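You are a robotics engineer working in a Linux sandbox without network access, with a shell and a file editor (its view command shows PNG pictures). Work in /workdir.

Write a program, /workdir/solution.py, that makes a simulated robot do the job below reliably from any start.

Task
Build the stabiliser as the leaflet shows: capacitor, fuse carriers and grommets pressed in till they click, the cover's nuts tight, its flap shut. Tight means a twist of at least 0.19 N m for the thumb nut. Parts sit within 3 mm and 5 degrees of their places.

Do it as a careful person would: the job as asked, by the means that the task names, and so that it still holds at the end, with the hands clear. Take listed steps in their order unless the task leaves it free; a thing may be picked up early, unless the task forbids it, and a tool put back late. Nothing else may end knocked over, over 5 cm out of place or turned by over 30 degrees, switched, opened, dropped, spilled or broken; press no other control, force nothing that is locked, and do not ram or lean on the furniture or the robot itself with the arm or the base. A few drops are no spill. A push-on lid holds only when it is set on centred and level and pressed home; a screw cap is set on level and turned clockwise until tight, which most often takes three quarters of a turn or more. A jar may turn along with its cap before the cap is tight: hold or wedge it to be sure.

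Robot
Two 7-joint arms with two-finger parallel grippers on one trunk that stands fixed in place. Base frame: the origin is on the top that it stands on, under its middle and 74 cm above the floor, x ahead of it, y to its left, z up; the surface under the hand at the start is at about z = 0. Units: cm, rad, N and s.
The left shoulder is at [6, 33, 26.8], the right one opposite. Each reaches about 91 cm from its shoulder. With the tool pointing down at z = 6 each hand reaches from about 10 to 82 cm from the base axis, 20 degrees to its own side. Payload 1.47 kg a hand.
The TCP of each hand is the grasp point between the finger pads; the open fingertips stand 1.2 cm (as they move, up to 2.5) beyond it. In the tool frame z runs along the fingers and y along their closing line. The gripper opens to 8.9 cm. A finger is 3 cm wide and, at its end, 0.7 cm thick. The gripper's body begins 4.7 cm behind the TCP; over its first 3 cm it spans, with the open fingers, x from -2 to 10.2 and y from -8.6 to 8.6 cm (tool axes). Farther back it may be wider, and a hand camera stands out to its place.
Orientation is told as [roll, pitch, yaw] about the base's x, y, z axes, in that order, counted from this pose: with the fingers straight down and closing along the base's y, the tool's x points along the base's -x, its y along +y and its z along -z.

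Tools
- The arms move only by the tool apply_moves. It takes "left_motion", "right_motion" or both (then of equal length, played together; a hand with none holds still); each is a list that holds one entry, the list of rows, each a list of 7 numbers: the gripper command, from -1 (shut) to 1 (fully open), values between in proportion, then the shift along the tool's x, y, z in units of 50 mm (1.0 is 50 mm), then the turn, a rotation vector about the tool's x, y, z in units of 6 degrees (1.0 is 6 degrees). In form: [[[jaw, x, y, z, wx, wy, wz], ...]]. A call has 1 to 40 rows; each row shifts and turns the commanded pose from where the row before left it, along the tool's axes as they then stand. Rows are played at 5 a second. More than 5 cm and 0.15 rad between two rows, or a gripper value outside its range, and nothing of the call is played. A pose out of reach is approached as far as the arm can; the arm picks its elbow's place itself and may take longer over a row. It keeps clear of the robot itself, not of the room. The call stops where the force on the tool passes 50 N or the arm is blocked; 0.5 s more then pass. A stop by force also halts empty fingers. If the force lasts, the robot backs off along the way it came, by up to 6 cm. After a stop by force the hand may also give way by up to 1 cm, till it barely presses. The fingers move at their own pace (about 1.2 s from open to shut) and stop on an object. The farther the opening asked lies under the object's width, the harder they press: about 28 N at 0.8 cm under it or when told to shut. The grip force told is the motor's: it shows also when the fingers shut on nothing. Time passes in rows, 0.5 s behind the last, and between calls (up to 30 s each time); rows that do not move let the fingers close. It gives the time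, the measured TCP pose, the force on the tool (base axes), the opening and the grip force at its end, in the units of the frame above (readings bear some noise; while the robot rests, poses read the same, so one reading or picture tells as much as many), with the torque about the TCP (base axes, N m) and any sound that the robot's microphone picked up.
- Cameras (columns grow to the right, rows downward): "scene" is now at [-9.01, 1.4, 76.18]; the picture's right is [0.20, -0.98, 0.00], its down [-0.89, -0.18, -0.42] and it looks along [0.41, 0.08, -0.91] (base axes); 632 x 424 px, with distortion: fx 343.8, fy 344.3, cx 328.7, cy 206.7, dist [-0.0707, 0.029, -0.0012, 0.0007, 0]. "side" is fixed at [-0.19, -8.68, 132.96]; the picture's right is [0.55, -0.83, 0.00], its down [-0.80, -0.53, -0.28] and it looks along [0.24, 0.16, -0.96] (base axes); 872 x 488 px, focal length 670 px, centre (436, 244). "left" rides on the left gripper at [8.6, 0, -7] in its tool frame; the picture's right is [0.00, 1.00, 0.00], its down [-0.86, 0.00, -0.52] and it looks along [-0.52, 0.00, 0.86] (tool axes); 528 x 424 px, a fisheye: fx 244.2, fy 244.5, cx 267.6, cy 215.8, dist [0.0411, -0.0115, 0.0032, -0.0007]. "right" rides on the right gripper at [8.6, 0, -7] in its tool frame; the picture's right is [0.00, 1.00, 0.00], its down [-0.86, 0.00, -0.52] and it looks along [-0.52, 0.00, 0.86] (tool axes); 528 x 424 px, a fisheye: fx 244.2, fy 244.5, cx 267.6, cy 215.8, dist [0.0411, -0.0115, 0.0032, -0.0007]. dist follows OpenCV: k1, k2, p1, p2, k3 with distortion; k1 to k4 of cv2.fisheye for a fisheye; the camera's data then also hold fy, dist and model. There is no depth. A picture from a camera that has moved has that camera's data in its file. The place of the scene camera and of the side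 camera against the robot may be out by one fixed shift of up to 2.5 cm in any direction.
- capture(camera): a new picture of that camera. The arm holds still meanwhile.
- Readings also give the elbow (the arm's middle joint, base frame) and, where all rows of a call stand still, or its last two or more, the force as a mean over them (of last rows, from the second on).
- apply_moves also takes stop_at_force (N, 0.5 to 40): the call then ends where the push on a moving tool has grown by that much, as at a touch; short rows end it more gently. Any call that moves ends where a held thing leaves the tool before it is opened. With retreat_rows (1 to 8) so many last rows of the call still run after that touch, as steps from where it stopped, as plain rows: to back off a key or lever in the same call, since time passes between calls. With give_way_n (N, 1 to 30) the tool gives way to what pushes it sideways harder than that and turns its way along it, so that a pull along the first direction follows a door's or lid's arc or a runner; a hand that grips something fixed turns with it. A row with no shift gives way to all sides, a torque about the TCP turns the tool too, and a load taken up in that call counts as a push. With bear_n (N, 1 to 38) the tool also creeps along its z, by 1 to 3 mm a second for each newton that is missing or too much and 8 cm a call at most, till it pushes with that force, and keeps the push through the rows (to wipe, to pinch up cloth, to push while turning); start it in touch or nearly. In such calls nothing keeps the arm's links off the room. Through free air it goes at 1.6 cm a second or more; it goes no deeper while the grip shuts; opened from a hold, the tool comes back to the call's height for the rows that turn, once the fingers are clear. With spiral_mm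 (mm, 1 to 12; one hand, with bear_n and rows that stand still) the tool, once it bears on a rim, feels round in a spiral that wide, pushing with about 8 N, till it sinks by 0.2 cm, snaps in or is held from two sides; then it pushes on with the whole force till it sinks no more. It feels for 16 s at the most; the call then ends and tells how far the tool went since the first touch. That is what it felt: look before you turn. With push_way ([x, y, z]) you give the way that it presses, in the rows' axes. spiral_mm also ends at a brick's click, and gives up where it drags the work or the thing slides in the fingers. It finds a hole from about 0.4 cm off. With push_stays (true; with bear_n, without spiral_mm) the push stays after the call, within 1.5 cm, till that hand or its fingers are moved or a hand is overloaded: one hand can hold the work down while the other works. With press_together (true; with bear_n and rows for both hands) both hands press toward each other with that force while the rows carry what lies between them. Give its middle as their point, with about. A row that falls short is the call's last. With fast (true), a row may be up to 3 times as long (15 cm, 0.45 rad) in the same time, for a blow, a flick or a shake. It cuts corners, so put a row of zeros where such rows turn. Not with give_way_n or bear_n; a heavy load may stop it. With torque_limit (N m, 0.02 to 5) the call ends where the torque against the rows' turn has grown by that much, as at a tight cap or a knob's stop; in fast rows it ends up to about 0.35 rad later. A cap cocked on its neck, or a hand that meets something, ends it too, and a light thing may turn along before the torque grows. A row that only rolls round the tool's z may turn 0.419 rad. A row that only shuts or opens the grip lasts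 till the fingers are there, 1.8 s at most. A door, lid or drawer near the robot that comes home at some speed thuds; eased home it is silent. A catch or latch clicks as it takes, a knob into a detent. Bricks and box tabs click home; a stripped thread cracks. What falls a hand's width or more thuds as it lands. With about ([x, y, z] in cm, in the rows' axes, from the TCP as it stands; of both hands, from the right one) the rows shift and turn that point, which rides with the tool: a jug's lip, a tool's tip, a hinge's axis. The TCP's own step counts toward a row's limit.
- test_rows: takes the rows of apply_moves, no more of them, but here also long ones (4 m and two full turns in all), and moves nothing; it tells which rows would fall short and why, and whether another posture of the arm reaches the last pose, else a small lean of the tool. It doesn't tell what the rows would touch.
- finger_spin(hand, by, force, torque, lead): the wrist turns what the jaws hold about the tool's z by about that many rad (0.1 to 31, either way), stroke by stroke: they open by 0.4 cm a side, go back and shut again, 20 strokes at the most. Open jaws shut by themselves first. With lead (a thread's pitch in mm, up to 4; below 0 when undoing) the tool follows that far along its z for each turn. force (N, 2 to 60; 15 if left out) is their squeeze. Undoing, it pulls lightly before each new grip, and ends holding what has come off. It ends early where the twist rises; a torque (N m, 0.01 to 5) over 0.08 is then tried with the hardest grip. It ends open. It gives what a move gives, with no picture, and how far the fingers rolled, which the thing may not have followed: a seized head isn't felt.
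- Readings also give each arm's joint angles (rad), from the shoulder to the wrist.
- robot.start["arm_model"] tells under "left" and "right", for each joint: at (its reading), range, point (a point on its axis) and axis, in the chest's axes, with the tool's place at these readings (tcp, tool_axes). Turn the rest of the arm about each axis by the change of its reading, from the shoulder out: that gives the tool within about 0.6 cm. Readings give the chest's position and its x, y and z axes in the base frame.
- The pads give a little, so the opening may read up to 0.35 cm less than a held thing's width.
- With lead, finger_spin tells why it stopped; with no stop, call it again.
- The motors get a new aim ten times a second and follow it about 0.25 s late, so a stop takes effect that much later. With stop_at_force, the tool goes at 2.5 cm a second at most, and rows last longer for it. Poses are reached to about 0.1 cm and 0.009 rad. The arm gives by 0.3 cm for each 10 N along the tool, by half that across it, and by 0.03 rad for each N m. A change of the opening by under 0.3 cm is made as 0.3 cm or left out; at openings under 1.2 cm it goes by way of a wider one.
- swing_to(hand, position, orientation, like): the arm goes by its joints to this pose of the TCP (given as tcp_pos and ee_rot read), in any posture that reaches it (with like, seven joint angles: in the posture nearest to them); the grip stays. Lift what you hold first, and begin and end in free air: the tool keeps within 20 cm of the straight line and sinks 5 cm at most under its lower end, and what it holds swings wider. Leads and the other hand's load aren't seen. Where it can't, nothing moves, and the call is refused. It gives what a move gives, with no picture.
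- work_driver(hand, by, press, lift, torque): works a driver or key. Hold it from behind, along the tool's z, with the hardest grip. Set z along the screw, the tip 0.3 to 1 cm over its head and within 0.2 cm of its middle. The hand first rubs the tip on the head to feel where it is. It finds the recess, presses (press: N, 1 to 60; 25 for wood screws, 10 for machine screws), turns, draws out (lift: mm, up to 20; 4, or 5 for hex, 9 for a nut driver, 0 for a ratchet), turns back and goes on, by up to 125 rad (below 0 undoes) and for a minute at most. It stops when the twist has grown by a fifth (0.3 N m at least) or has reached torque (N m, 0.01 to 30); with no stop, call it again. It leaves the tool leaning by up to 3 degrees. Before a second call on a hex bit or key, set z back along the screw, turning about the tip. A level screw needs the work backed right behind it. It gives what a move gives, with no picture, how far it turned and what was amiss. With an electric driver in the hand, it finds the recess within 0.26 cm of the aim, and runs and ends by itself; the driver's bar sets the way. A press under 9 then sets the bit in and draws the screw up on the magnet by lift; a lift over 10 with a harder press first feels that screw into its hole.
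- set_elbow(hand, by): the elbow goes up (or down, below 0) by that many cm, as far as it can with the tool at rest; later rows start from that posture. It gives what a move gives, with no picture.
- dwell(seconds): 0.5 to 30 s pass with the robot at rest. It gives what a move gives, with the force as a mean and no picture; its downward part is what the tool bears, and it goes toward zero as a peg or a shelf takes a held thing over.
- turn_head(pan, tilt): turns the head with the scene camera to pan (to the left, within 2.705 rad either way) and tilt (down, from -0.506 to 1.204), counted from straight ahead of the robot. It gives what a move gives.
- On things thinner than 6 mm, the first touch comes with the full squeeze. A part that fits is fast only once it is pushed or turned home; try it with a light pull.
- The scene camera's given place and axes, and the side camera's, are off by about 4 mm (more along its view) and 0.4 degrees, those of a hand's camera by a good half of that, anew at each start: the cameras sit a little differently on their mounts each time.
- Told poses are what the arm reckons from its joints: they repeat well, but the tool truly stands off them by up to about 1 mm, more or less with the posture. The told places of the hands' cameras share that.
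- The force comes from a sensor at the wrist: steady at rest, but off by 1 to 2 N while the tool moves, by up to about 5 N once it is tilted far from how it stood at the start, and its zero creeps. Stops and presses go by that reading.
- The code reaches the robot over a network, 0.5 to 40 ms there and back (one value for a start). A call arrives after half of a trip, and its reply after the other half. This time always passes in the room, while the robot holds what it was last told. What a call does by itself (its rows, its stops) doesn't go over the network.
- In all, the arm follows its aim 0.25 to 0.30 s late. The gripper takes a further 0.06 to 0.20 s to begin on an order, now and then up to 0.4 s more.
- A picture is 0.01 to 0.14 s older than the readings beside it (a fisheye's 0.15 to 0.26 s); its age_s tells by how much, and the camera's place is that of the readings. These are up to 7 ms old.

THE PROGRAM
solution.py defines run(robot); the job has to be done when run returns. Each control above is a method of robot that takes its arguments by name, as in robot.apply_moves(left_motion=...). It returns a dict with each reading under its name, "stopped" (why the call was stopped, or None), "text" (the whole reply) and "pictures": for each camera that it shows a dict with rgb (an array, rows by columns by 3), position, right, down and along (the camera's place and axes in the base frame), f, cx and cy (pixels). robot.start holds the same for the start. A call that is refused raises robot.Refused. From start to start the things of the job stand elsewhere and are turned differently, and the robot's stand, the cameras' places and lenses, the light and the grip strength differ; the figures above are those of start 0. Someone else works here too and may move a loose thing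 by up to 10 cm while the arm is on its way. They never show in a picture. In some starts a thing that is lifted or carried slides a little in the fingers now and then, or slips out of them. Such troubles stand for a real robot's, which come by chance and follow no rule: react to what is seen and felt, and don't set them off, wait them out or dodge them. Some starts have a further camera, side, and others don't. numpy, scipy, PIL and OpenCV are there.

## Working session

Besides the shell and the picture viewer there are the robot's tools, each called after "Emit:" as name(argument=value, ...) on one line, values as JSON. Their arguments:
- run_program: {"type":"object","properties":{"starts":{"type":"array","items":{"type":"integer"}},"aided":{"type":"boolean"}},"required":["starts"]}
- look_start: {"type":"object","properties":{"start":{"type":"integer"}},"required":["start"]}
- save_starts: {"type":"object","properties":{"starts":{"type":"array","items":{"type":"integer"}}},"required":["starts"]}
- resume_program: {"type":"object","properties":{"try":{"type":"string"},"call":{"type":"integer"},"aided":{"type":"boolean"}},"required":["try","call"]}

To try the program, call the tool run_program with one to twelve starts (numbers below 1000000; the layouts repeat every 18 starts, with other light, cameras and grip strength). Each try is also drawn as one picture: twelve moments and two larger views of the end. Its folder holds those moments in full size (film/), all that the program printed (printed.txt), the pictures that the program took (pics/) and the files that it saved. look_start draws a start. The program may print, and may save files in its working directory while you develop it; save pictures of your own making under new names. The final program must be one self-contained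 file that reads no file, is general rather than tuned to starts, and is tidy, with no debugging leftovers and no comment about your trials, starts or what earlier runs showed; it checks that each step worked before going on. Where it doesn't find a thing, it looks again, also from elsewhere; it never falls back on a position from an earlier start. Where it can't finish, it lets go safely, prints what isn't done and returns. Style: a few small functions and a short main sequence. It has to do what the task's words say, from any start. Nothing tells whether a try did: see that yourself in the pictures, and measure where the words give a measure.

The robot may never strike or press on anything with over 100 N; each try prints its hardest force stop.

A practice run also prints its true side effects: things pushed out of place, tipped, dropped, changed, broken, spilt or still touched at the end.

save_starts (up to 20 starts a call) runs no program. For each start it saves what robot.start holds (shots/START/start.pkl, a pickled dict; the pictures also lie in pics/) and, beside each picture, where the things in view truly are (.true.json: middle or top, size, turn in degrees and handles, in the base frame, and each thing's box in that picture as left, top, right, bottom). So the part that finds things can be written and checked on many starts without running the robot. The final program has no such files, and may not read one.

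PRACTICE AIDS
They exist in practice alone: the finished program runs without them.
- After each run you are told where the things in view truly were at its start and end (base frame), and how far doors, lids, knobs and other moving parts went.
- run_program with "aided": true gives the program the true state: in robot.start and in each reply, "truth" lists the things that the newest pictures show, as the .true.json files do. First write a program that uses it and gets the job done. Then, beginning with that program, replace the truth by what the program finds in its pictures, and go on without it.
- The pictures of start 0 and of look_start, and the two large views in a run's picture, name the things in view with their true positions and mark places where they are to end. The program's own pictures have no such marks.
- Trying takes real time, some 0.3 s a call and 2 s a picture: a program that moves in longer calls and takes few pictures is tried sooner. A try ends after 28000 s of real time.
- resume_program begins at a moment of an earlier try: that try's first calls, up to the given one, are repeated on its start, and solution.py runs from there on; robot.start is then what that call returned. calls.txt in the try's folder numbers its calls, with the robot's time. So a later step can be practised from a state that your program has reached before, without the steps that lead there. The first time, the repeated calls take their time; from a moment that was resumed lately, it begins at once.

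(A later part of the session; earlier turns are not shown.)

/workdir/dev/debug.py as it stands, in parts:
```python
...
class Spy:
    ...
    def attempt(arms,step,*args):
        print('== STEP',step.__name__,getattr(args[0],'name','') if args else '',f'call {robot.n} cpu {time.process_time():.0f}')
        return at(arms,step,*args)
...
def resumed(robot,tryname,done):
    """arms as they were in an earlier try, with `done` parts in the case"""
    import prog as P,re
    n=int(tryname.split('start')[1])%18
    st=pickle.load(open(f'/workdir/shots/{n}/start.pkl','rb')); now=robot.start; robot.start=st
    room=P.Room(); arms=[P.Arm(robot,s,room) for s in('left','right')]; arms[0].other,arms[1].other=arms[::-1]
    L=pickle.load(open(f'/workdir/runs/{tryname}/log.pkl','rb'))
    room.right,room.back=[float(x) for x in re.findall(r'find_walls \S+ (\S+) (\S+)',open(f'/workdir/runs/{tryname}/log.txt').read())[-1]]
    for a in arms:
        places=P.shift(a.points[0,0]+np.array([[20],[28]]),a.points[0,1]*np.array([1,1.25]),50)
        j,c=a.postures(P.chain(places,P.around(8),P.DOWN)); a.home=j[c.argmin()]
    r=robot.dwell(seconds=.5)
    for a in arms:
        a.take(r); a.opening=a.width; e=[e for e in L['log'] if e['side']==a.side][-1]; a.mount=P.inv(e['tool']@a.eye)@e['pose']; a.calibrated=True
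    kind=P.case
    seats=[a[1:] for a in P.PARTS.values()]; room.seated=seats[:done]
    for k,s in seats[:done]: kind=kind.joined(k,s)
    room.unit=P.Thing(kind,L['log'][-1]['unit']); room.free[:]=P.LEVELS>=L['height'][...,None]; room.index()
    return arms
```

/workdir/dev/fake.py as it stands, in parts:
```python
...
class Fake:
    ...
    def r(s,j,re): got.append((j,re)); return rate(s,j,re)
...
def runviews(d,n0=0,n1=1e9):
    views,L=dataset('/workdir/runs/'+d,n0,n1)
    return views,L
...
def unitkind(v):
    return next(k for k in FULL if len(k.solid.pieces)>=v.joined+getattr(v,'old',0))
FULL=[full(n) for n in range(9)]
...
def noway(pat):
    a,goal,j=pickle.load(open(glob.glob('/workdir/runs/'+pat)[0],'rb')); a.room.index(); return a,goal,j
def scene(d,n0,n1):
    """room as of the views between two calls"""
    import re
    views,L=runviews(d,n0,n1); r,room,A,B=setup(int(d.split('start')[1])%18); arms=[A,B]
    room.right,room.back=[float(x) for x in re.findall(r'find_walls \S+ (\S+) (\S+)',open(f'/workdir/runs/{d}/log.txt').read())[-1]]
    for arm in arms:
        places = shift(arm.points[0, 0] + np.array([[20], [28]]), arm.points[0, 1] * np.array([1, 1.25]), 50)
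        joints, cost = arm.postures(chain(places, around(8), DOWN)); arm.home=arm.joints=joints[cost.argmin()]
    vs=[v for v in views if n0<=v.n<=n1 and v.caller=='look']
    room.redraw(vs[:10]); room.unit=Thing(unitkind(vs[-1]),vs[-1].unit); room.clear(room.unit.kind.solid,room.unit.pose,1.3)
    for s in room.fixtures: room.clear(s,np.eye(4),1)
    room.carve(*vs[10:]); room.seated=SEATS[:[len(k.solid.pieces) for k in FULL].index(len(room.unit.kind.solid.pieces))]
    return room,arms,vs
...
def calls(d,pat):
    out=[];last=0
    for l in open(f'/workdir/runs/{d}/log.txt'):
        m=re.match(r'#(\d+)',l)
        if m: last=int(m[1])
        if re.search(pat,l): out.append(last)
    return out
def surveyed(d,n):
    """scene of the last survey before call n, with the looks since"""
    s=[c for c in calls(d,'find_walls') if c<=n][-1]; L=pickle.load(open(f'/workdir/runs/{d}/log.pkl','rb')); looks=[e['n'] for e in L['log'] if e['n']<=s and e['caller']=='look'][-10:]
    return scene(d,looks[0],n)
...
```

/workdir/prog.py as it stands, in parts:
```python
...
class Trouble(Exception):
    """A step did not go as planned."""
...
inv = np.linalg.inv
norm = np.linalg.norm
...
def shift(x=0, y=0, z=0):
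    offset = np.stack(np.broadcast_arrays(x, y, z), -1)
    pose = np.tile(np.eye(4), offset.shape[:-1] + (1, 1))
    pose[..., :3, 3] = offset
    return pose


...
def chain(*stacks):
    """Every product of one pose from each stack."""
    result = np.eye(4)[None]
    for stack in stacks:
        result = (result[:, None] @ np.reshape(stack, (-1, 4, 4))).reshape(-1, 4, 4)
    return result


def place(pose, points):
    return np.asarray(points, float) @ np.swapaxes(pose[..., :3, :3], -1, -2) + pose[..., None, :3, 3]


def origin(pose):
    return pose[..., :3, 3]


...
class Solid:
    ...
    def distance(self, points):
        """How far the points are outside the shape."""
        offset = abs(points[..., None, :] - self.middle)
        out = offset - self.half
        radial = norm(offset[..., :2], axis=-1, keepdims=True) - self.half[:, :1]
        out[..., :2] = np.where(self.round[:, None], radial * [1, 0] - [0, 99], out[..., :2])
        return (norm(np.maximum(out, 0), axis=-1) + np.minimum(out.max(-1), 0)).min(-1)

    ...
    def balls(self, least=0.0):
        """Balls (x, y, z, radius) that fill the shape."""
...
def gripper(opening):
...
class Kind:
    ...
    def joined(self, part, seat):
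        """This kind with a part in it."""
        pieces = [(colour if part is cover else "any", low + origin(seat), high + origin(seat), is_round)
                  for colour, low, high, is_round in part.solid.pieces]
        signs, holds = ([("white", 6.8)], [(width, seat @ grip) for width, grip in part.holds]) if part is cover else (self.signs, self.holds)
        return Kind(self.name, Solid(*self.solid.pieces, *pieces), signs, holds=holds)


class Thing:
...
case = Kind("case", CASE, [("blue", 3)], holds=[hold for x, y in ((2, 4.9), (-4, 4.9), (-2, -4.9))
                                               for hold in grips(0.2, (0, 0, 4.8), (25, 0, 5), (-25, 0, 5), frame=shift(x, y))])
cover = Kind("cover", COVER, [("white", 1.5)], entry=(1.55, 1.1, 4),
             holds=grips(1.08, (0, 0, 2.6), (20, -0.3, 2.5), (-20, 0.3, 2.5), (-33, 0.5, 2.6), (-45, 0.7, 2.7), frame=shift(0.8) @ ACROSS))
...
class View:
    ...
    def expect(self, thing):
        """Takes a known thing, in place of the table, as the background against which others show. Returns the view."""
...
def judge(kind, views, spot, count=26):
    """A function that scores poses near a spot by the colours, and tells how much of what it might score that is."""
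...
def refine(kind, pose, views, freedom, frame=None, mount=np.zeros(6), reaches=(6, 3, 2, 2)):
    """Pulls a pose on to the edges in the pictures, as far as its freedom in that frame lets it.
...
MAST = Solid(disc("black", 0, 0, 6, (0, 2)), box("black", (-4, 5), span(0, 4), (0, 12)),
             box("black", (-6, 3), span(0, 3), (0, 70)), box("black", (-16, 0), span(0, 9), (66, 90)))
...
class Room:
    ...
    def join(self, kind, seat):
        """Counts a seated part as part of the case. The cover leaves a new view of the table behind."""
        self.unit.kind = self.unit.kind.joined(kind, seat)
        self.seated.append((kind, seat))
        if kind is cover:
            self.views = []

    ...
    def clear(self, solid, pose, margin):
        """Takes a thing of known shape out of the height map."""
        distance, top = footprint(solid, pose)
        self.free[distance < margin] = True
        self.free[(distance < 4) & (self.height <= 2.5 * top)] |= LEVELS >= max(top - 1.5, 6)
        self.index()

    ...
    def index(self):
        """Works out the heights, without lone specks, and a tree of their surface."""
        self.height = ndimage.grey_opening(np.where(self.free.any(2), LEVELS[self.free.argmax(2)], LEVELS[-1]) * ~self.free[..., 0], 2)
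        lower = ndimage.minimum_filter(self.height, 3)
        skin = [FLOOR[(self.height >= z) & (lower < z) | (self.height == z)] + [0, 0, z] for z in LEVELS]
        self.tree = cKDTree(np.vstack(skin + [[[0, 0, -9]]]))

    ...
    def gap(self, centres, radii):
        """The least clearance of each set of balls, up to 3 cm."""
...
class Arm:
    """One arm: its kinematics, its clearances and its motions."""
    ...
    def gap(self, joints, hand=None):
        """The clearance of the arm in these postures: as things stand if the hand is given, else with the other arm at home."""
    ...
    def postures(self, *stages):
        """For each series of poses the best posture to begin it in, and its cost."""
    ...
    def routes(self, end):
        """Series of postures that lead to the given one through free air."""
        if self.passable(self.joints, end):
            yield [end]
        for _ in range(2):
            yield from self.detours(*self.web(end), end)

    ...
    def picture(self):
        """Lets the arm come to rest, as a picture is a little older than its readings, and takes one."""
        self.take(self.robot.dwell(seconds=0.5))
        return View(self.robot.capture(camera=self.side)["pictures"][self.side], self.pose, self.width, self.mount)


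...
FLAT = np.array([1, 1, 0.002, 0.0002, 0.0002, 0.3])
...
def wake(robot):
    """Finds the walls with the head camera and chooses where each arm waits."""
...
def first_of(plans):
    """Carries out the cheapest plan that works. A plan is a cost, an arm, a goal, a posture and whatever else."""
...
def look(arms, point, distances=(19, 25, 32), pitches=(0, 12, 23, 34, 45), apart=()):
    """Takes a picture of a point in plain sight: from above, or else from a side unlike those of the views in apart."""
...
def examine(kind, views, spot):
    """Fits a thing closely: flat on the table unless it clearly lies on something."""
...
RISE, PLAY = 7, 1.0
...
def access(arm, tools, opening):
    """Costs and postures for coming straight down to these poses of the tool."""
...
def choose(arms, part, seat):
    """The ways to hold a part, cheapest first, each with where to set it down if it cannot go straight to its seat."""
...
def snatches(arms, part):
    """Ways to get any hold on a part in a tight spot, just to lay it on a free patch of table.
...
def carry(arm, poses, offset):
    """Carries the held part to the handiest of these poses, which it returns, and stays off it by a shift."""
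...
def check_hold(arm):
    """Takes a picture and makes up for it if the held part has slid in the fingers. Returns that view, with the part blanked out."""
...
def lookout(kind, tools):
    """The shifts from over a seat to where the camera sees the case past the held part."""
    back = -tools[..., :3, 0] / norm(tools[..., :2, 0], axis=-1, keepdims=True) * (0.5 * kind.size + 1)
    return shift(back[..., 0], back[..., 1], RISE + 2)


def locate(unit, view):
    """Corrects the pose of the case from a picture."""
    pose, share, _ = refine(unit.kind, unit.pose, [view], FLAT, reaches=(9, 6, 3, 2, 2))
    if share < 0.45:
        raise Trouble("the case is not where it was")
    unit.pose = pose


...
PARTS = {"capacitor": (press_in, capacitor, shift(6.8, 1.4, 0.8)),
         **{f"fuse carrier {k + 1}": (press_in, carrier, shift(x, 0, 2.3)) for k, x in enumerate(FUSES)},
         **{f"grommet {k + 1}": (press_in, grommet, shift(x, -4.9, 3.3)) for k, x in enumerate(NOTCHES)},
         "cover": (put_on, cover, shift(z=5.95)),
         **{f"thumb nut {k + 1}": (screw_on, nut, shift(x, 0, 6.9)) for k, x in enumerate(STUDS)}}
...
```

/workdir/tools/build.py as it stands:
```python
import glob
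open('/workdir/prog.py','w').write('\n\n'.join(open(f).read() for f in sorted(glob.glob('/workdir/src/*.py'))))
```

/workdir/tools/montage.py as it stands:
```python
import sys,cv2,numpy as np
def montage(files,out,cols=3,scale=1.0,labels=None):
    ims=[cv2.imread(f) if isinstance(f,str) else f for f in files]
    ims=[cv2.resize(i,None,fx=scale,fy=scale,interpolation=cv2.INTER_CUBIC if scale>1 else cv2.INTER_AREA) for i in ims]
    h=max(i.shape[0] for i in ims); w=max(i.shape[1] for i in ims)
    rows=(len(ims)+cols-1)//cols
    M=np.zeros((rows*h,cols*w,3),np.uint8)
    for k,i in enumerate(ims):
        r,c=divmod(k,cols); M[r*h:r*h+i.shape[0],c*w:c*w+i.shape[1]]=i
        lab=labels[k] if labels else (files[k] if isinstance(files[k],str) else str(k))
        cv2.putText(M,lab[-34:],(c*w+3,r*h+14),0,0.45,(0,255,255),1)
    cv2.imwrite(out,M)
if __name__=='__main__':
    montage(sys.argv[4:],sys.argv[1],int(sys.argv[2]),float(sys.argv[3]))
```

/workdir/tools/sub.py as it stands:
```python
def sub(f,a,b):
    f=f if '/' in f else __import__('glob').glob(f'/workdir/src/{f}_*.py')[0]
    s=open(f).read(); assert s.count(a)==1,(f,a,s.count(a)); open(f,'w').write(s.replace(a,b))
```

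```bash
cd /workdir; cp -r src /tmp/src_027; PYTHONPATH=tools python - <<'E'
from sub import sub
sub('e','''        self.free[distance < margin] = True
''','''        self.free[ndimage.binary_fill_holes(distance < margin)] = True
''')
sub('e','''[MAST], None, [], ""''','''[MAST], None, {}, ""''')
sub('e','''    def join(self, kind, seat):
        """Counts a seated part as part of the case. The cover leaves a new view of the table behind."""
        self.unit.kind = self.unit.kind.joined(kind, seat)
        self.seated.append((kind, seat))''','''    def join(self, name, kind, seat):
        """Counts a seated part as part of the case. The cover leaves a new view of the table behind."""
        self.unit.kind = self.unit.kind.joined(kind, seat)
        self.seated[name] = kind, seat''')
sub('g','''def search_case(arms, kind):''','''def look_inside(arms):
    """Takes pictures of both halves of the case, and corrects its pose from them."""
    unit = arms[0].room.unit
    views = [look(arms, point, (20, 26)) for point in place(unit.pose, [[-5, 0, 4], [5, 0, 4]])]
    locate(unit, views)
    return views


def search_case(arms, kind):''')
sub('g','''    views = [look(arms, point, (20, 26)).expect(unit) for point in place(unit.pose, [[-5, 0, 4], [5, 0, 4]])]
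    for view, (other, seat) in itertools.product(views, room.seated):''','''    views = [view.expect(unit) for view in look_inside(arms)]
    for view, (other, seat) in itertools.product(views, room.seated.values()):''')
loc='''def locate(unit, view):
    """Corrects the pose of the case from a picture."""
    pose, share, _ = refine(unit.kind, unit.pose, [view], FLAT, reaches=(9, 6, 3, 2, 2))
    if share < 0.45:
        raise Trouble("the case is not where it was")
    unit.pose = pose


'''
sub('h',loc,'')
sub('g','def look_inside(arms):',loc.replace('unit, view)','unit, views)').replace('[view]','views').replace('from a picture','from pictures')+'def look_inside(arms):')
sub('h','locate(unit, check_hold(arm))','locate(unit, [check_hold(arm)])')
sub('i','locate(unit, arm.picture())','locate(unit, [arm.picture()])')
sub('h','''def carry(arm, poses, offset):
    """Carries the held part to the handiest of these poses, which it returns, and stays off it by a shift."""
    tools = poses @ inv(arm.held.pose)
    cost = access(arm, tools, arm.width + PLAY)[0]
    best = np.argsort(cost)[:6]
    goals = offset(tools[best]) @ tools[best]
    joints, more = arm.postures(goals, shift(z=RISE) @ tools[best], tools[best])
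    return first_of(zip(cost[best] + 0.3 * more, [arm] * 6, goals, joints, poses[best]))[4]
''','''def carry(arm, poses, height, aside=0):
    """Carries the held part to a height over the handiest of these poses, which it returns.

    If there is room it stays so far aside, so that the camera sees past the part."""
    cost, hand, plans = access(arm, poses @ inv(arm.held.pose), arm.width + PLAY)[0], arm.hand(), []
    best = np.argsort(cost)[:6]
    tools = poses[best] @ inv(arm.held.pose)
    back = -tools[:, :2, 0] / norm(tools[:, :2, 0], axis=1, keepdims=True)
    for away in {aside, 0.6 * aside, 0}:
        goals = shift(*(away * back).T, height) @ tools
        joints, more = arm.postures(goals, shift(z=RISE) @ tools, tools)
        more[arm.room.gap(place(goals, hand[:, :3]), hand[:, 3]) < 0.3] = np.inf
        plans += zip(cost[best] + 0.3 * more + aside - away, [arm] * 6, goals, joints, poses[best])
    return first_of(plans)[4]
''')
sub('h','chain(poses, kind.turns), lambda tools: shift(z=RISE))','chain(poses, kind.turns), RISE)')
sub('h','''def lookout(kind, tools):
    """The shifts from over a seat to where the camera sees the case past the held part."""
    back = -tools[..., :3, 0] / norm(tools[..., :2, 0], axis=-1, keepdims=True) * (0.5 * kind.size + 1)
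    return shift(back[..., 0], back[..., 1], RISE + 2)


''','')
sub('h','kind.turns, lambda tools: lookout(kind, tools))','kind.turns, RISE + 2, 0.5 * kind.size + 1)')
sub('h','''    return arm.pose[2, 3] - goal[2, 3] < rim - drop
''','''    return arm.pose[2, 3] - goal[2, 3] < rim - drop and norm(arm.pose[:2, 3] - goal[:2, 3]) < 0.6
''')
sub('h','Tells whether it sank in.','Tells whether it sank in there.')
sub('i','''def put_on(arms, kind, seat):''','''def inspect(arms):
    """Looks into the case, and keeps as seated only the parts that are still to be seen in their seats."""
    room, views = arms[0].room, look_inside(arms)
    seated, room.seated, room.unit = room.seated, {}, Thing(case, room.unit.pose)
    views = [view.expect(room.unit) for view in views]
    for name, (kind, seat) in seated.items():
        if shows(views, Thing(kind, room.unit.pose @ seat)) > -0.1:
            room.join(name, kind, seat)


def put_on(arms, kind, seat):''')
sub('h','judge(kind, [view], part.centre)(part.pose[None])[0][0] < 0.15','shows([view], part) < 0.15')
sub('d','''def settle(kind, poses, ground):''','''def shows(views, thing):
    """How well a thing explains the colours at its place."""
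    return judge(thing.kind, views, thing.centre)(thing.pose[None])[0][0]


def settle(kind, poses, ground):''')
sub('i','''    arms, undone = wake(robot), [*PARTS, "flap"]
    room = arms[0].room
    try:
        for name, (step, kind, seat) in PARTS.items():
            attempt(arms, step, kind, seat)
            room.join(kind, seat)
            undone.remove(name)
        attempt(arms, shut_flap)
    except Stuck as reason:
        print(f"Stopped: {reason}. Not done: {', '.join(undone)}.")
''','''    arms = wake(robot)
    room = arms[0].room
    try:
        while undone := [name for name in PARTS if name not in room.seated]:
            step, kind, seat = PARTS[undone[0]]
            attempt(arms, step, kind, seat)
            room.join(undone[0], kind, seat)
            if room.setbacks and step is press_in:
                attempt(arms, inspect)
        attempt(arms, shut_flap)
    except Stuck as reason:
        print(f"Stopped: {reason}. Not done:", *(f"{name}," for name in PARTS if name not in room.seated), "flap.")
''')
# snatch: the closing fingers must not take hold of a seated part too
sub('h','''            ways.append((cost.min() + width,''','''            pads = gripper(width - 0.6).balls()
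            for k in np.flatnonzero(np.isfinite(cost)):
                if (unit.kind.solid.distance(place(inv(unit.pose) @ tools[k], pads[:, :3])) - pads[:, 3]).min() < -0.1:
                    cost[k] = np.inf
            ways.append((cost.min() + width,''')
sub('h','''    balls, ways = part.kind.solid.balls(), []
''','''    unit, balls, ways = arms[0].room.unit, part.kind.solid.balls(), []
''')
sub('h','''The pads have to cover its centre, unless it has long flat sides."""''','''The pads have to cover its centre, unless it has long flat sides, and must not close on anything in the case."""''')
E
sed -i 's/room.seated=SEATS\[:\[len(k.solid.pieces) for k in FULL\].index(len(room.unit.kind.solid.pieces))\]/room.seated=dict(enumerate(SEATS[:[len(k.solid.pieces) for k in FULL].index(len(room.unit.kind.solid.pieces))]))/' dev/fake.py
sed -i 's/room.seated=seats\[:done\]/room.seated=dict(zip(P.PARTS,seats[:done]))/' dev/debug.py
grep -n "seated\|lookout\|carry" dev/inject.py | head; grep -n "def gripper" -B2 -A12 src/*.py | cut -c1-170 | head -30
cat > /tmp/t1.py <<'E'
from fake import *
import time
d='027_start48'
room,arms,vs=surveyed(d,233)
P=examine(cover,vs[-2:],np.array([31.2,-33,3])); room.clear(cover.solid,P.pose,0.9)
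print([(round(c,1),a.side) for c,a,h,t in choose(arms,P,room.unit.pose@shift(z=5.95))])
d='027_start42'
room,arms,vs=surveyed(d,275)
P=Thing(carrier,room.unit.pose@shift(-4.05,0.5,3.72-1.735),True); t=time.time()
for c,a,h,_ in snatches(arms,P)[:4]: print(round(c,1),a.side,round(h[0],1),origin(inv(room.unit.pose)@P.pose@h[1]))
print(time.time()-t)
a,goal,j=noway('027_start41/noway3_*'); a.room.seated={}
def tr(s,goal,joints): print('travel',origin(goal), next(s.routes(joints),None) is not None)
Arm.travel=tr
print(origin(carry(a,a.room.unit.pose@shift(z=5.95)@cover.turns,RISE+2,.5*cover.size+1)))
E
tools/py /tmp/t1.py
```

```text
src/a_shapes.py-174-
src/a_shapes.py-175-
src/a_shapes.py:176:def gripper(opening):
src/a_shapes.py-177-    tip, pad = fingertip(opening), opening / 2
src/a_shapes.py-178-    fingers = [box("black", span(0, x), (side * (pad + near), side * (pad + far)), (tip - back, tip - front))
src/a_shapes.py-179-               for side in (-1, 1)
src/a_shapes.py-180-               for x, near, far, front, back in ((1.5, 0, 0.7, 0, 0.8), (1.5, 0, 1.25, 0.8, 4),
src/a_shapes.py-181-                                                 (1, 0.2, 3, 4, 6.4), (1, 1.3, 4.7, 6, 8.6))]
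src/a_shapes.py-182-    return Solid(*fingers,
src/a_shapes.py-183-                 box("white", span(0, 3), span(0, 5.8), (-11, -4.4)), box("white", span(0, 4.3), span(0, 5.5), (-17, -9)),
src/a_shapes.py-184-                 box("white", (-6.6, -2.6), span(0, 2.6), (-13.6, -7.1)),
src/a_shapes.py-185-                 box("black", (6.8, 11.2), span(0, 2.2), (-10.2, -5.8)), box("black", (3, 8.5), span(0, 1.9), (-13.3, -8.5)))
[(np.float64(1.2), 'left'), (np.float64(1.4), 'right'), (np.float64(1.4), 'right'), (np.float64(1.9), 'right')]
7.2 left 4.5 [-4.65  0.51  5.86]
7.6 left 4.4 [-4.63  0.66  5.87]
8.0 right 4.5 [-4.65  0.51  5.86]
8.0 left 4.5 [-4.65  0.51  5.86]
4.375368595123291
travel [15.25  3.38 19.98] True
[18.12  6.94  5.95]
```

```bash
cd /workdir; cat > /tmp/sb.py <<'E'
from fake import *
import glob
R=[]
for d in sorted(glob.glob('/workdir/runs/02[347]*')):
    d=d.split('/')[-1]
    for n in calls(d,'INCASE')[:3]:
        vs=[v for v in runviews(d,n-7,n)[0] if v.caller=='look'][-2:]
        if len(vs)<2: continue
        k=unitkind(vs[0]); p,s,_=refine(k,vs[0].unit,vs,FLAT,reaches=(9,6,3,2,2)); R.append((round(s,2),FULL.index(k),round(norm(origin(p)-origin(vs[0].unit)),2)))
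print(np.array(sorted(R)[:6]).tolist(),len(R),max(r[2] for r in R))
E
tools/py /tmp/sb.py; python tools/build.py
```

```text
[[0.79, 2.0, 0.11], [0.79, 4.0, 0.09], [0.82, 2.0, 0.06], [0.82, 2.0, 0.07], [0.83, 3.0, 0.03], [0.84, 3.0, 0.04]] 40 0.22
```

Emit:
run_program(starts=[54,57,62,63,64,65,68,70,71], aided=true)

```text
start 54: the program ran to its end; ended at 1231 s after 478 calls; force stops 0; side effects: none; picture: runs/028_start54/film.png
truly, at the start (base frame, cm): stabiliser case middle [29.7, 15.8, 4.1], turned -96.0 degrees; painted cover middle [26.4, -23.3, 3.3], turned -98.0 degrees; capacitor middle [30.5, 32.0, 2.3], turned -99.0 degrees; fuse carrier middle [21.2, 38.6, 1.0], turned -146.0 degrees; fuse carrier middle [37.7, 13.3, 1.0], turned -37.0 degrees; cable grommet middle [15.1, 10.0, 1.2], turned 45.0 degrees; cable grommet middle [44.1, -0.6, 1.2], turned -75.0 degrees; thumb nut middle [35.4, -2.3, 0.7], turned 5.0 degrees; thumb nut middle [19.6, 7.4, 0.7], turned -75.0 degrees; punch holder middle [45.1, 55.0, 2.8], turned -90.0 degrees; leaflet middle [64.8, 18.7, 13.3], turned -87.0 degrees; stripper plate middle [35.6, 50.0, 0.5], turned -90.0 degrees; die plate middle [26.6, 50.0, 0.7], turned -90.0 degrees; fuse flap middle [23.0, -17.6, 4.7], turned to 112.6 degrees (shut 0.0, open 110.0); leaflet middle [62.5, 70.0, 13.3], turned -90.0 degrees
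truly, at the end (base frame, cm): stabiliser case middle [25.7, 3.7, 4.1], turned -119.0 degrees; painted cover middle [25.7, 3.6, 8.0], turned 151.0 degrees; capacitor middle [23.6, -2.9, 3.1], turned 14.0 degrees; fuse carrier middle [28.7, 9.0, 4.1], turned 61.0 degrees; fuse carrier middle [26.7, 5.6, 4.1], turned -119.0 degrees; cable grommet middle [20.7, 4.9, 4.5], turned -119.0 degrees; cable grommet middle [18.5, 0.8, 4.5], turned -119.0 degrees; thumb nut middle [21.0, -4.7, 7.6], turned -37.0 degrees; thumb nut middle [30.3, 12.1, 7.6], turned -140.0 degrees
truly, parts that move: fuse flap turns from 0 (shut) to 110 (open) degrees: 112.6 at the start, -0 to 115 on the way, -0 at the end

start 57: the program ran to its end; ended at 1178 s after 463 calls; force stops 0; side effects: none; picture: runs/028_start57/film.png
truly, at the start (base frame, cm): stabiliser case middle [20.9, 13.0, 4.1], turned -89.0 degrees; painted cover middle [27.8, -34.6, 2.1], turned 144.0 degrees; capacitor middle [32.8, 8.0, 2.3], turned -139.0 degrees; fuse carrier middle [8.6, 21.7, 1.0], turned 160.0 degrees; fuse carrier middle [8.6, 8.8, 1.0], turned -47.0 degrees; cable grommet middle [34.7, 41.5, 1.2], turned 119.0 degrees; cable grommet middle [30.7, 18.2, 1.2], turned 54.0 degrees; thumb nut middle [30.1, -8.6, 0.7], turned -153.0 degrees; thumb nut middle [36.1, -17.1, 0.7], turned 41.0 degrees; punch holder middle [35.1, 55.0, 2.8], turned -90.0 degrees; leaflet middle [53.4, 16.9, 13.3], turned -89.0 degrees; stripper plate middle [25.6, 50.0, 0.5], turned -90.0 degrees; leaflet middle [52.4, 70.0, 13.3], turned -90.0 degrees; fuse flap middle [34.2, -34.3, 4.4], turned to 114.1 degrees (shut 0.0, open 110.0); die plate middle [16.6, 50.0, 0.7], turned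 -90.0 degrees
truly, at the end (base frame, cm): stabiliser case middle [17.2, 12.6, 4.1], turned -113.0 degrees; painted cover middle [17.2, 12.7, 8.0], turned 157.0 degrees; capacitor middle [15.8, 5.8, 3.1], turned -111.0 degrees; fuse carrier middle [18.1, 14.5, 4.1], turned 67.0 degrees; fuse carrier middle [19.7, 18.2, 4.1], turned 67.0 degrees; cable grommet middle [12.2, 13.3, 4.5], turned 67.0 degrees; cable grommet middle [10.4, 9.0, 4.5], turned 66.0 degrees; thumb nut middle [21.0, 21.4, 7.6], turned 162.0 degrees; thumb nut middle [13.4, 3.8, 7.6], turned 28.0 degrees
truly, parts that move: fuse flap turns from 0 (shut) to 110 (open) degrees: 114.1 at the start, -0 to 115 on the way, -0 at the end

start 62: the program ran to its end; ended at 1290 s after 519 calls; force stops 0; side effects: none; picture: runs/028_start62/film.png
truly, at the start (base frame, cm): stabiliser case middle [24.3, 1.1, 4.1], turned -10.0 degrees; painted cover middle [54.9, -40.2, 2.1], turned 47.0 degrees; capacitor middle [13.5, -11.7, 2.3], turned -85.0 degrees; fuse carrier middle [36.3, 14.0, 1.0], turned 9.0 degrees; fuse carrier middle [34.7, -13.2, 1.0], turned 13.0 degrees; cable grommet middle [29.0, 14.9, 1.2], turned 129.0 degrees; cable grommet middle [43.0, 30.3, 1.2], turned -134.0 degrees; thumb nut middle [43.4, -15.1, 0.7], turned 150.0 degrees; thumb nut middle [58.0, -33.2, 0.7], turned -171.0 degrees; leaflet middle [60.5, 10.9, 13.3], turned -92.0 degrees; stripper plate middle [35.6, 40.0, 0.5], turned -90.0 degrees; punch holder middle [45.1, 45.0, 2.8], turned -90.0 degrees; die plate middle [26.6, 40.0, 0.7], turned -90.0 degrees
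truly, at the end (base frame, cm): stabiliser case middle [32.1, 0.9, 4.1], turned -9.0 degrees; painted cover middle [32.0, 0.8, 8.0], turned -99.0 degrees; capacitor middle [39.0, 1.2, 3.1], turned -64.0 degrees; fuse carrier middle [30.0, 1.2, 4.1], turned 171.0 degrees; fuse carrier middle [26.0, 1.9, 4.1], turned 171.0 degrees; cable grommet middle [32.7, -4.2, 4.5], turned 171.0 degrees; cable grommet middle [37.2, -4.9, 4.5], turned 171.0 degrees; thumb nut middle [41.5, -0.6, 7.6], turned 131.0 degrees; thumb nut middle [22.6, 2.3, 7.6], turned -139.0 degrees
truly, parts that move: fuse flap turns from 0 (shut) to 110 (open) degrees: 114.1 at the start, -0 to 115 on the way, -0 at the end

start 63: the program ran to its end; ended at 1887 s after 1033 calls; force stops 0; side effects: none; picture: runs/028_start63/film.png
truly, at the start (base frame, cm): stabiliser case middle [24.0, -0.1, 4.1], turned -118.0 degrees; painted cover middle [46.9, -41.6, 2.1], turned -85.0 degrees; capacitor middle [21.1, 17.0, 2.3], turned -44.0 degrees; fuse carrier middle [34.8, 8.5, 1.8], turned 18.0 degrees; fuse carrier middle [36.8, 3.4, 1.0], turned -170.0 degrees; cable grommet middle [25.1, 24.0, 1.2], turned 86.0 degrees; cable grommet middle [46.7, -1.3, 1.2], turned 34.0 degrees; thumb nut middle [44.5, -40.2, 0.7], turned 142.0 degrees; thumb nut middle [39.5, -12.5, 0.7], turned -146.0 degrees; fuse flap middle [42.5, -36.9, 4.4], turned to 115.0 degrees (shut 0.0, open 110.0); leaflet middle [67.1, 4.8, 13.3], turned -93.0 degrees; stripper plate middle [35.6, 40.0, 0.5], turned -90.0 degrees; die plate middle [26.6, 40.0, 0.7], turned -90.0 degrees; punch holder middle [45.1, 45.0, 2.8], turned -90.0 degrees
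truly, at the end (base frame, cm): stabiliser case middle [24.0, -0.1, 4.1], turned -118.0 degrees; painted cover middle [46.9, -41.6, 2.1], turned -85.0 degrees; capacitor middle [22.1, -6.8, 3.1], turned 50.0 degrees; fuse carrier middle [3.7, 56.4, 1.0], turned -178.0 degrees; fuse carrier middle [25.1, 1.7, 4.1], turned -118.0 degrees; cable grommet middle [25.1, 24.0, 1.2], turned 86.0 degrees; cable grommet middle [46.7, -1.3, 1.2], turned 34.0 degrees; thumb nut middle [44.5, -40.2, 0.7], turned 142.0 degrees; thumb nut middle [39.5, -12.5, 0.7], turned -146.0 degrees
truly, parts that move: fuse flap turns from 0 (shut) to 110 (open) degrees: 115 at the start, 115 to 115 on the way, 115 at the end

start 64: the program ran to its end; ended at 1299 s after 522 calls; force stops 0; side effects: none; picture: runs/028_start64/film.png
truly, at the start (base frame, cm): stabiliser case middle [22.4, -5.9, 4.1], turned 42.0 degrees; painted cover middle [25.7, -40.5, 3.1], turned -123.0 degrees; capacitor middle [24.0, 15.6, 2.3], turned -36.0 degrees; fuse carrier middle [47.8, -14.5, 1.0], turned 102.0 degrees; fuse carrier middle [44.2, -18.7, 1.0], turned -138.0 degrees; cable grommet middle [43.2, -11.9, 1.2], turned -1.0 degrees; cable grommet middle [37.6, 21.4, 1.2], turned 109.0 degrees; thumb nut middle [43.9, -27.9, 0.7], turned 108.0 degrees; thumb nut middle [38.0, -10.2, 0.7], turned 167.0 degrees; leaflet middle [64.1, -11.7, 13.3], turned -88.0 degrees; punch holder middle [45.1, 35.0, 2.8], turned -90.0 degrees; stripper plate middle [35.6, 30.0, 0.5], turned -90.0 degrees; fuse flap middle [25.0, -33.9, 4.7], turned to 115.0 degrees (shut 0.0, open 110.0); die plate middle [26.6, 30.0, 0.7], turned -90.0 degrees; leaflet middle [62.5, 50.0,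 13.3], turned -90.0 degrees
truly, at the end (base frame, cm): stabiliser case middle [26.4, -5.9, 4.1], turned 88.0 degrees; painted cover middle [26.4, -5.8, 8.0], turned -2.0 degrees; capacitor middle [25.3, 1.0, 3.1], turned -33.0 degrees; fuse carrier middle [26.3, -12.0, 4.1], turned -92.0 degrees; fuse carrier middle [26.4, -8.0, 4.1], turned -92.0 degrees; cable grommet middle [31.3, -4.6, 4.5], turned 88.0 degrees; cable grommet middle [31.5, 0.0, 4.5], turned 88.0 degrees; thumb nut middle [26.8, 3.7, 7.6], turned 35.0 degrees; thumb nut middle [26.1, -15.5, 7.6], turned 93.0 degrees
truly, parts that move: fuse flap turns from 0 (shut) to 110 (open) degrees: 115 at the start, -0 to 115 on the way, -0 at the end

start 65: the program ran to its end; ended at 1109 s after 420 calls; force stops 0; side effects: none; picture: runs/028_start65/film.png
truly, at the start (base frame, cm): stabiliser case middle [31.9, 8.6, 4.1], turned 81.0 degrees; painted cover middle [35.9, -38.8, 3.1], turned 47.0 degrees; capacitor middle [19.8, 14.5, 2.3], turned 110.0 degrees; fuse carrier middle [21.1, -8.0, 1.0], turned -175.0 degrees; fuse carrier middle [30.7, -8.5, 1.0], turned -2.0 degrees; cable grommet middle [16.1, 4.3, 1.2], turned 103.0 degrees; cable grommet middle [17.9, -0.1, 1.2], turned 138.0 degrees; thumb nut middle [44.0, -10.8, 0.7], turned 22.0 degrees; thumb nut middle [43.2, -19.7, 0.7], turned -7.0 degrees; fuse flap middle [35.3, -45.4, 4.8], turned to 115.0 degrees (shut 0.0, open 110.0); leaflet middle [59.2, 3.8, 13.3], turned -88.0 degrees; stripper plate middle [35.6, 40.0, 0.5], turned -90.0 degrees; die plate middle [26.6, 40.0, 0.7], turned -90.0 degrees; punch holder middle [45.1, 45.0, 2.8], turned -90.0 degrees
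truly, at the end (base frame, cm): stabiliser case middle [32.0, 8.7, 4.1], turned 103.0 degrees; painted cover middle [31.9, 8.7, 8.0], turned 13.0 degrees; capacitor middle [29.1, 15.0, 3.1], turned 119.0 degrees; fuse carrier middle [33.4, 2.8, 4.1], turned -77.0 degrees; fuse carrier middle [32.5, 6.7, 4.2], turned 103.0 degrees; cable grommet middle [36.4, 11.1, 4.5], turned 103.0 degrees; cable grommet middle [35.4, 15.6, 4.5], turned 103.0 degrees; thumb nut middle [34.1, -0.7, 7.6], turned 63.0 degrees; thumb nut middle [29.8, 18.0, 7.6], turned 177.0 degrees
truly, parts that move: fuse flap turns from 0 (shut) to 110 (open) degrees: 115 at the start, -0 to 115 on the way, -0 at the end

start 68: the program ran to its end; ended at 1468 s after 640 calls; force stops 0; side effects: none; picture: runs/028_start68/film.png
truly, at the start (base frame, cm): stabiliser case middle [20.3, -11.1, 4.1], turned 4.0 degrees; painted cover middle [33.1, -38.1, 2.9], turned 92.0 degrees; capacitor middle [37.3, 5.8, 2.3], turned -100.0 degrees; fuse carrier middle [45.0, 32.5, 1.0], turned 46.0 degrees; fuse carrier middle [16.7, 10.1, 1.0], turned 13.0 degrees; cable grommet middle [25.7, 9.5, 1.2], turned 164.0 degrees; cable grommet middle [32.4, 5.1, 1.2], turned 140.0 degrees; thumb nut middle [49.2, -26.1, 0.7], turned -33.0 degrees; thumb nut middle [43.6, -10.6, 0.7], turned -23.0 degrees; leaflet middle [60.7, -1.5, 13.3], turned -92.0 degrees; stripper plate middle [35.6, 40.0, 0.5], turned -90.0 degrees; punch holder middle [45.1, 45.0, 2.8], turned -90.0 degrees; fuse flap middle [37.3, -43.3, 4.4], turned to 115.0 degrees (shut 0.0, open 110.0); die plate middle [26.6, 40.0, 0.7], turned -90.0 degrees
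truly, at the end (base frame, cm): stabiliser case middle [31.7, -4.1, 4.1], turned -25.0 degrees; painted cover middle [31.8, -4.1, 8.0], turned -115.0 degrees; capacitor middle [38.5, -5.7, 3.1], turned 174.0 degrees; fuse carrier middle [26.2, -1.4, 4.1], turned 155.0 degrees; fuse carrier middle [29.9, -3.2, 4.1], turned -25.0 degrees; cable grommet middle [35.1, -11.0, 4.5], turned 155.0 degrees; cable grommet middle [30.9, -9.1, 4.5], turned -25.0 degrees; thumb nut middle [40.4, -8.1, 7.6], turned -34.0 degrees; thumb nut middle [23.1, 0.0, 7.6], turned 39.0 degrees
truly, parts that move: fuse flap turns from 0 (shut) to 110 (open) degrees: 115 at the start, -0 to 115 on the way, -0 at the end

start 70: the program ran to its end; ended at 1087 s after 399 calls; force stops 0; side effects: none; picture: runs/028_start70/film.png
truly, at the start (base frame, cm): stabiliser case middle [24.7, -12.5, 4.1], turned -14.0 degrees; painted cover middle [26.9, -38.1, 2.6], turned 86.0 degrees; capacitor middle [26.2, 2.1, 2.3], turned 155.0 degrees; fuse carrier middle [29.9, 16.0, 1.0], turned -79.0 degrees; fuse carrier middle [16.3, 14.8, 1.0], turned 18.0 degrees; cable grommet middle [38.4, 19.1, 1.2], turned -87.0 degrees; cable grommet middle [48.2, -20.6, 1.2], turned -63.0 degrees; thumb nut middle [46.0, -43.0, 0.7], turned -61.0 degrees; thumb nut middle [43.9, -22.5, 0.7], turned 14.0 degrees; fuse flap middle [30.5, -43.4, 5.0], turned to 115.0 degrees (shut 0.0, open 110.0); leaflet middle [65.0, -9.5, 13.3], turned -83.0 degrees; stripper plate middle [35.6, 30.0, 0.5], turned -90.0 degrees; punch holder middle [45.1, 35.0, 2.8], turned -90.0 degrees; die plate middle [26.6, 30.0, 0.7], turned -90.0 degrees
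truly, at the end (base frame, cm): stabiliser case middle [28.6, -12.6, 4.1], turned -37.0 degrees; painted cover middle [28.7, -12.7, 8.0], turned -127.0 degrees; capacitor middle [34.9, -15.6, 3.1], turned -155.0 degrees; fuse carrier middle [27.0, -11.3, 4.1], turned -37.0 degrees; fuse carrier middle [23.8, -8.9, 4.1], turned -37.0 degrees; cable grommet middle [30.5, -20.1, 4.5], turned -37.0 degrees; cable grommet middle [26.8, -17.4, 4.5], turned -36.0 degrees; thumb nut middle [20.9, -6.9, 7.6], turned -31.0 degrees; thumb nut middle [36.3, -18.4, 7.6], turned -16.0 degrees
truly, parts that move: fuse flap turns from 0 (shut) to 110 (open) degrees: 115 at the start, -0 to 115 on the way, -0 at the end

start 71: the program ran to its end; ended at 1413 s after 562 calls; force stops 0; side effects: none; picture: runs/028_start71/film.png
truly, at the start (base frame, cm): stabiliser case middle [34.8, -12.6, 4.1], turned -92.0 degrees; painted cover middle [31.2, -44.5, 2.8], turned 108.0 degrees; capacitor middle [25.8, 3.3, 2.3], turned 39.0 degrees; fuse carrier middle [25.1, -9.4, 1.0], turned -43.0 degrees; fuse carrier middle [3.9, 23.9, 1.0], turned 90.0 degrees; cable grommet middle [11.9, 0.9, 1.2], turned 128.0 degrees; cable grommet middle [35.4, 5.2, 1.2], turned -49.0 degrees; thumb nut middle [0.8, -18.7, 0.7], turned 101.0 degrees; thumb nut middle [28.8, -39.0, 0.7], turned 162.0 degrees; leaflet middle [56.1, 0.8, 13.3], turned -96.0 degrees; fuse flap middle [36.6, -48.4, 4.4], turned to 115.0 degrees (shut 0.0, open 110.0)
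truly, at the end (base frame, cm): stabiliser case middle [34.7, -12.6, 4.1], turned -92.0 degrees; painted cover middle [34.7, -12.7, 8.0], turned 178.0 degrees; capacitor middle [35.9, -19.4, 3.1], turned 136.0 degrees; fuse carrier middle [35.0, -6.5, 4.1], turned 88.0 degrees; fuse carrier middle [34.8, -10.5, 4.1], turned 88.0 degrees; cable grommet middle [29.8, -13.8, 4.5], turned -92.0 degrees; cable grommet middle [29.6, -18.4, 4.5], turned -92.0 degrees; thumb nut middle [35.0, -3.0, 7.6], turned 35.0 degrees; thumb nut middle [34.4, -22.2, 7.6], turned -135.0 degrees
truly, parts that move: fuse flap turns from 0 (shut) to 110 (open) degrees: 115 at the start, -0 to 115 on the way, -0 at the end
```

```bash
cd /workdir; tools/lg 028 600 | grep -E "####|!|inspect|MOVE|REF|LEANT"
```

```text
#### 028_start54
press_in capacitor call 4;MOVE;o 0.34 +
press_in fuse carrier call 133;!the fingers missed the fuse carrier<pick;incase none;o 0.68 +
inspect  call 232
press_in fuse carrier call 238;!NoWay no arm can get there<first_of;snatch 5.4;o 1.07 b0.62 +
screw_on thumb nut call 364;!NoWay no arm can get there<first_of;snatch 6.0;o 0.63 +
#### 028_start57
press_in capacitor call 4;MOVE;o 0.29 +
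press_in fuse carrier call 130;!nw;!NoWay no arm can get there<first_of;snatch 8.8;o 0.60 +
press_in fuse carrier call 179;!NoWay no arm can get there<first_of;snatch 6.4;o 0.62 +
screw_on thumb nut call 314;MOVE;o 1.18 b1.16 s0.49 +
#### 028_start62
press_in capacitor call 4;MOVE;o 0.37 +
press_in fuse carrier call 131;!the part slipped out of the fingers<take;incase none;o 1.14 b1.14 s0.51 +
inspect  call 251
press_in fuse carrier call 257;REF it found no way there; no;o 1.05 b1.05 s0.44 +
press_in grommet call 312;!nw x2;o 1.53 +
screw_on thumb nut call 429;!the part slipped out of the fingers<take;incase none;o 0.62 +
#### 028_start63
press_in capacitor call 4;!the fingers missed the capacitor<pick;incase none;o 1.71 b0.54 +
inspect  call 137
press_in fuse carrier call 143;!the fingers met something<pick;incase none;o 0.65 +;push
inspect  call 249
press_in fuse carrier call 255;!NoWay no arm can get there<first_of;snatch 4.4;!NoWay no arm can get there<first_of;snatch 2.7;!NoWay no arm can get there<first_of;snatch 2.5;!NoWay no arm can get there<first_of;snatch 2.5;!NoWay no arm can get there<first_of;snatch 2.5;!NoWay no arm can get there<first_of;snatch 2.5;!NoWay no arm can get there<first_of;snatch 2.5;!the part slipped out of the fingers<take;incase none;!NoWay no arm can get there<first_of;snatch 2.6;!the part slipped out of the fingers<take;REF it found no way there; no x7;!NoWay the arm met something<travel;incase none;!no fuse
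#### 028_start64
press_in capacitor call 4;MOVE;o 0.32 +
press_in fuse carrier call 131;!the fingers met something<pick;incase none;!the fingers met something<pick;o 0.58 +
inspect  call 271
#### 028_start65
press_in capacitor call 4;MOVE;o 0.18 +
screw_on thumb nut call 269;!nw;!the thumb nut has moved<pick;incase none;o 1.11 b0.56 +
#### 028_start68
press_in capacitor call 4;MOVE;!the fingers missed the capacitor<pick;incase none;o 1.37 b0.90 s0.15 -;!the case is not where it was<locate;MOVE;o 0.22 +
inspect  call 295
press_in fuse carrier call 301;REF it found no way there; no;o 1.19 b1.18 s0.61 +
press_in fuse carrier call 347;REF it found no way there; no x2;o 1.19 b1.19 s0.60 +
press_in grommet call 399;!the part slipped out of the fingers<take;incase none;o 1.39 +
inspect  call 478
#### 028_start70
press_in capacitor call 4;MOVE;o 1.34 b1.34 s0.11 +
#### 028_start71
press_in fuse carrier call 92;!NoWay no arm can get there<first_of;snatch 8.7;o 1.16 b1.16 s0.53 +
press_in fuse carrier call 155;!the part slipped out of the fingers<take;incase none;o 0.62 +
inspect  call 248
press_in grommet call 282;!the fingers missed the grommet<pick;incase none;o 1.47 +
inspect  call 362
screw_on thumb nut call 391;!nw;o 1.21 b0.66 +
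screw_on thumb nut call 469;!the part slipped out of the fingers<take;incase none;o 0.58 +
shut_flap  call 549;!nw x4;== END call 562;
```

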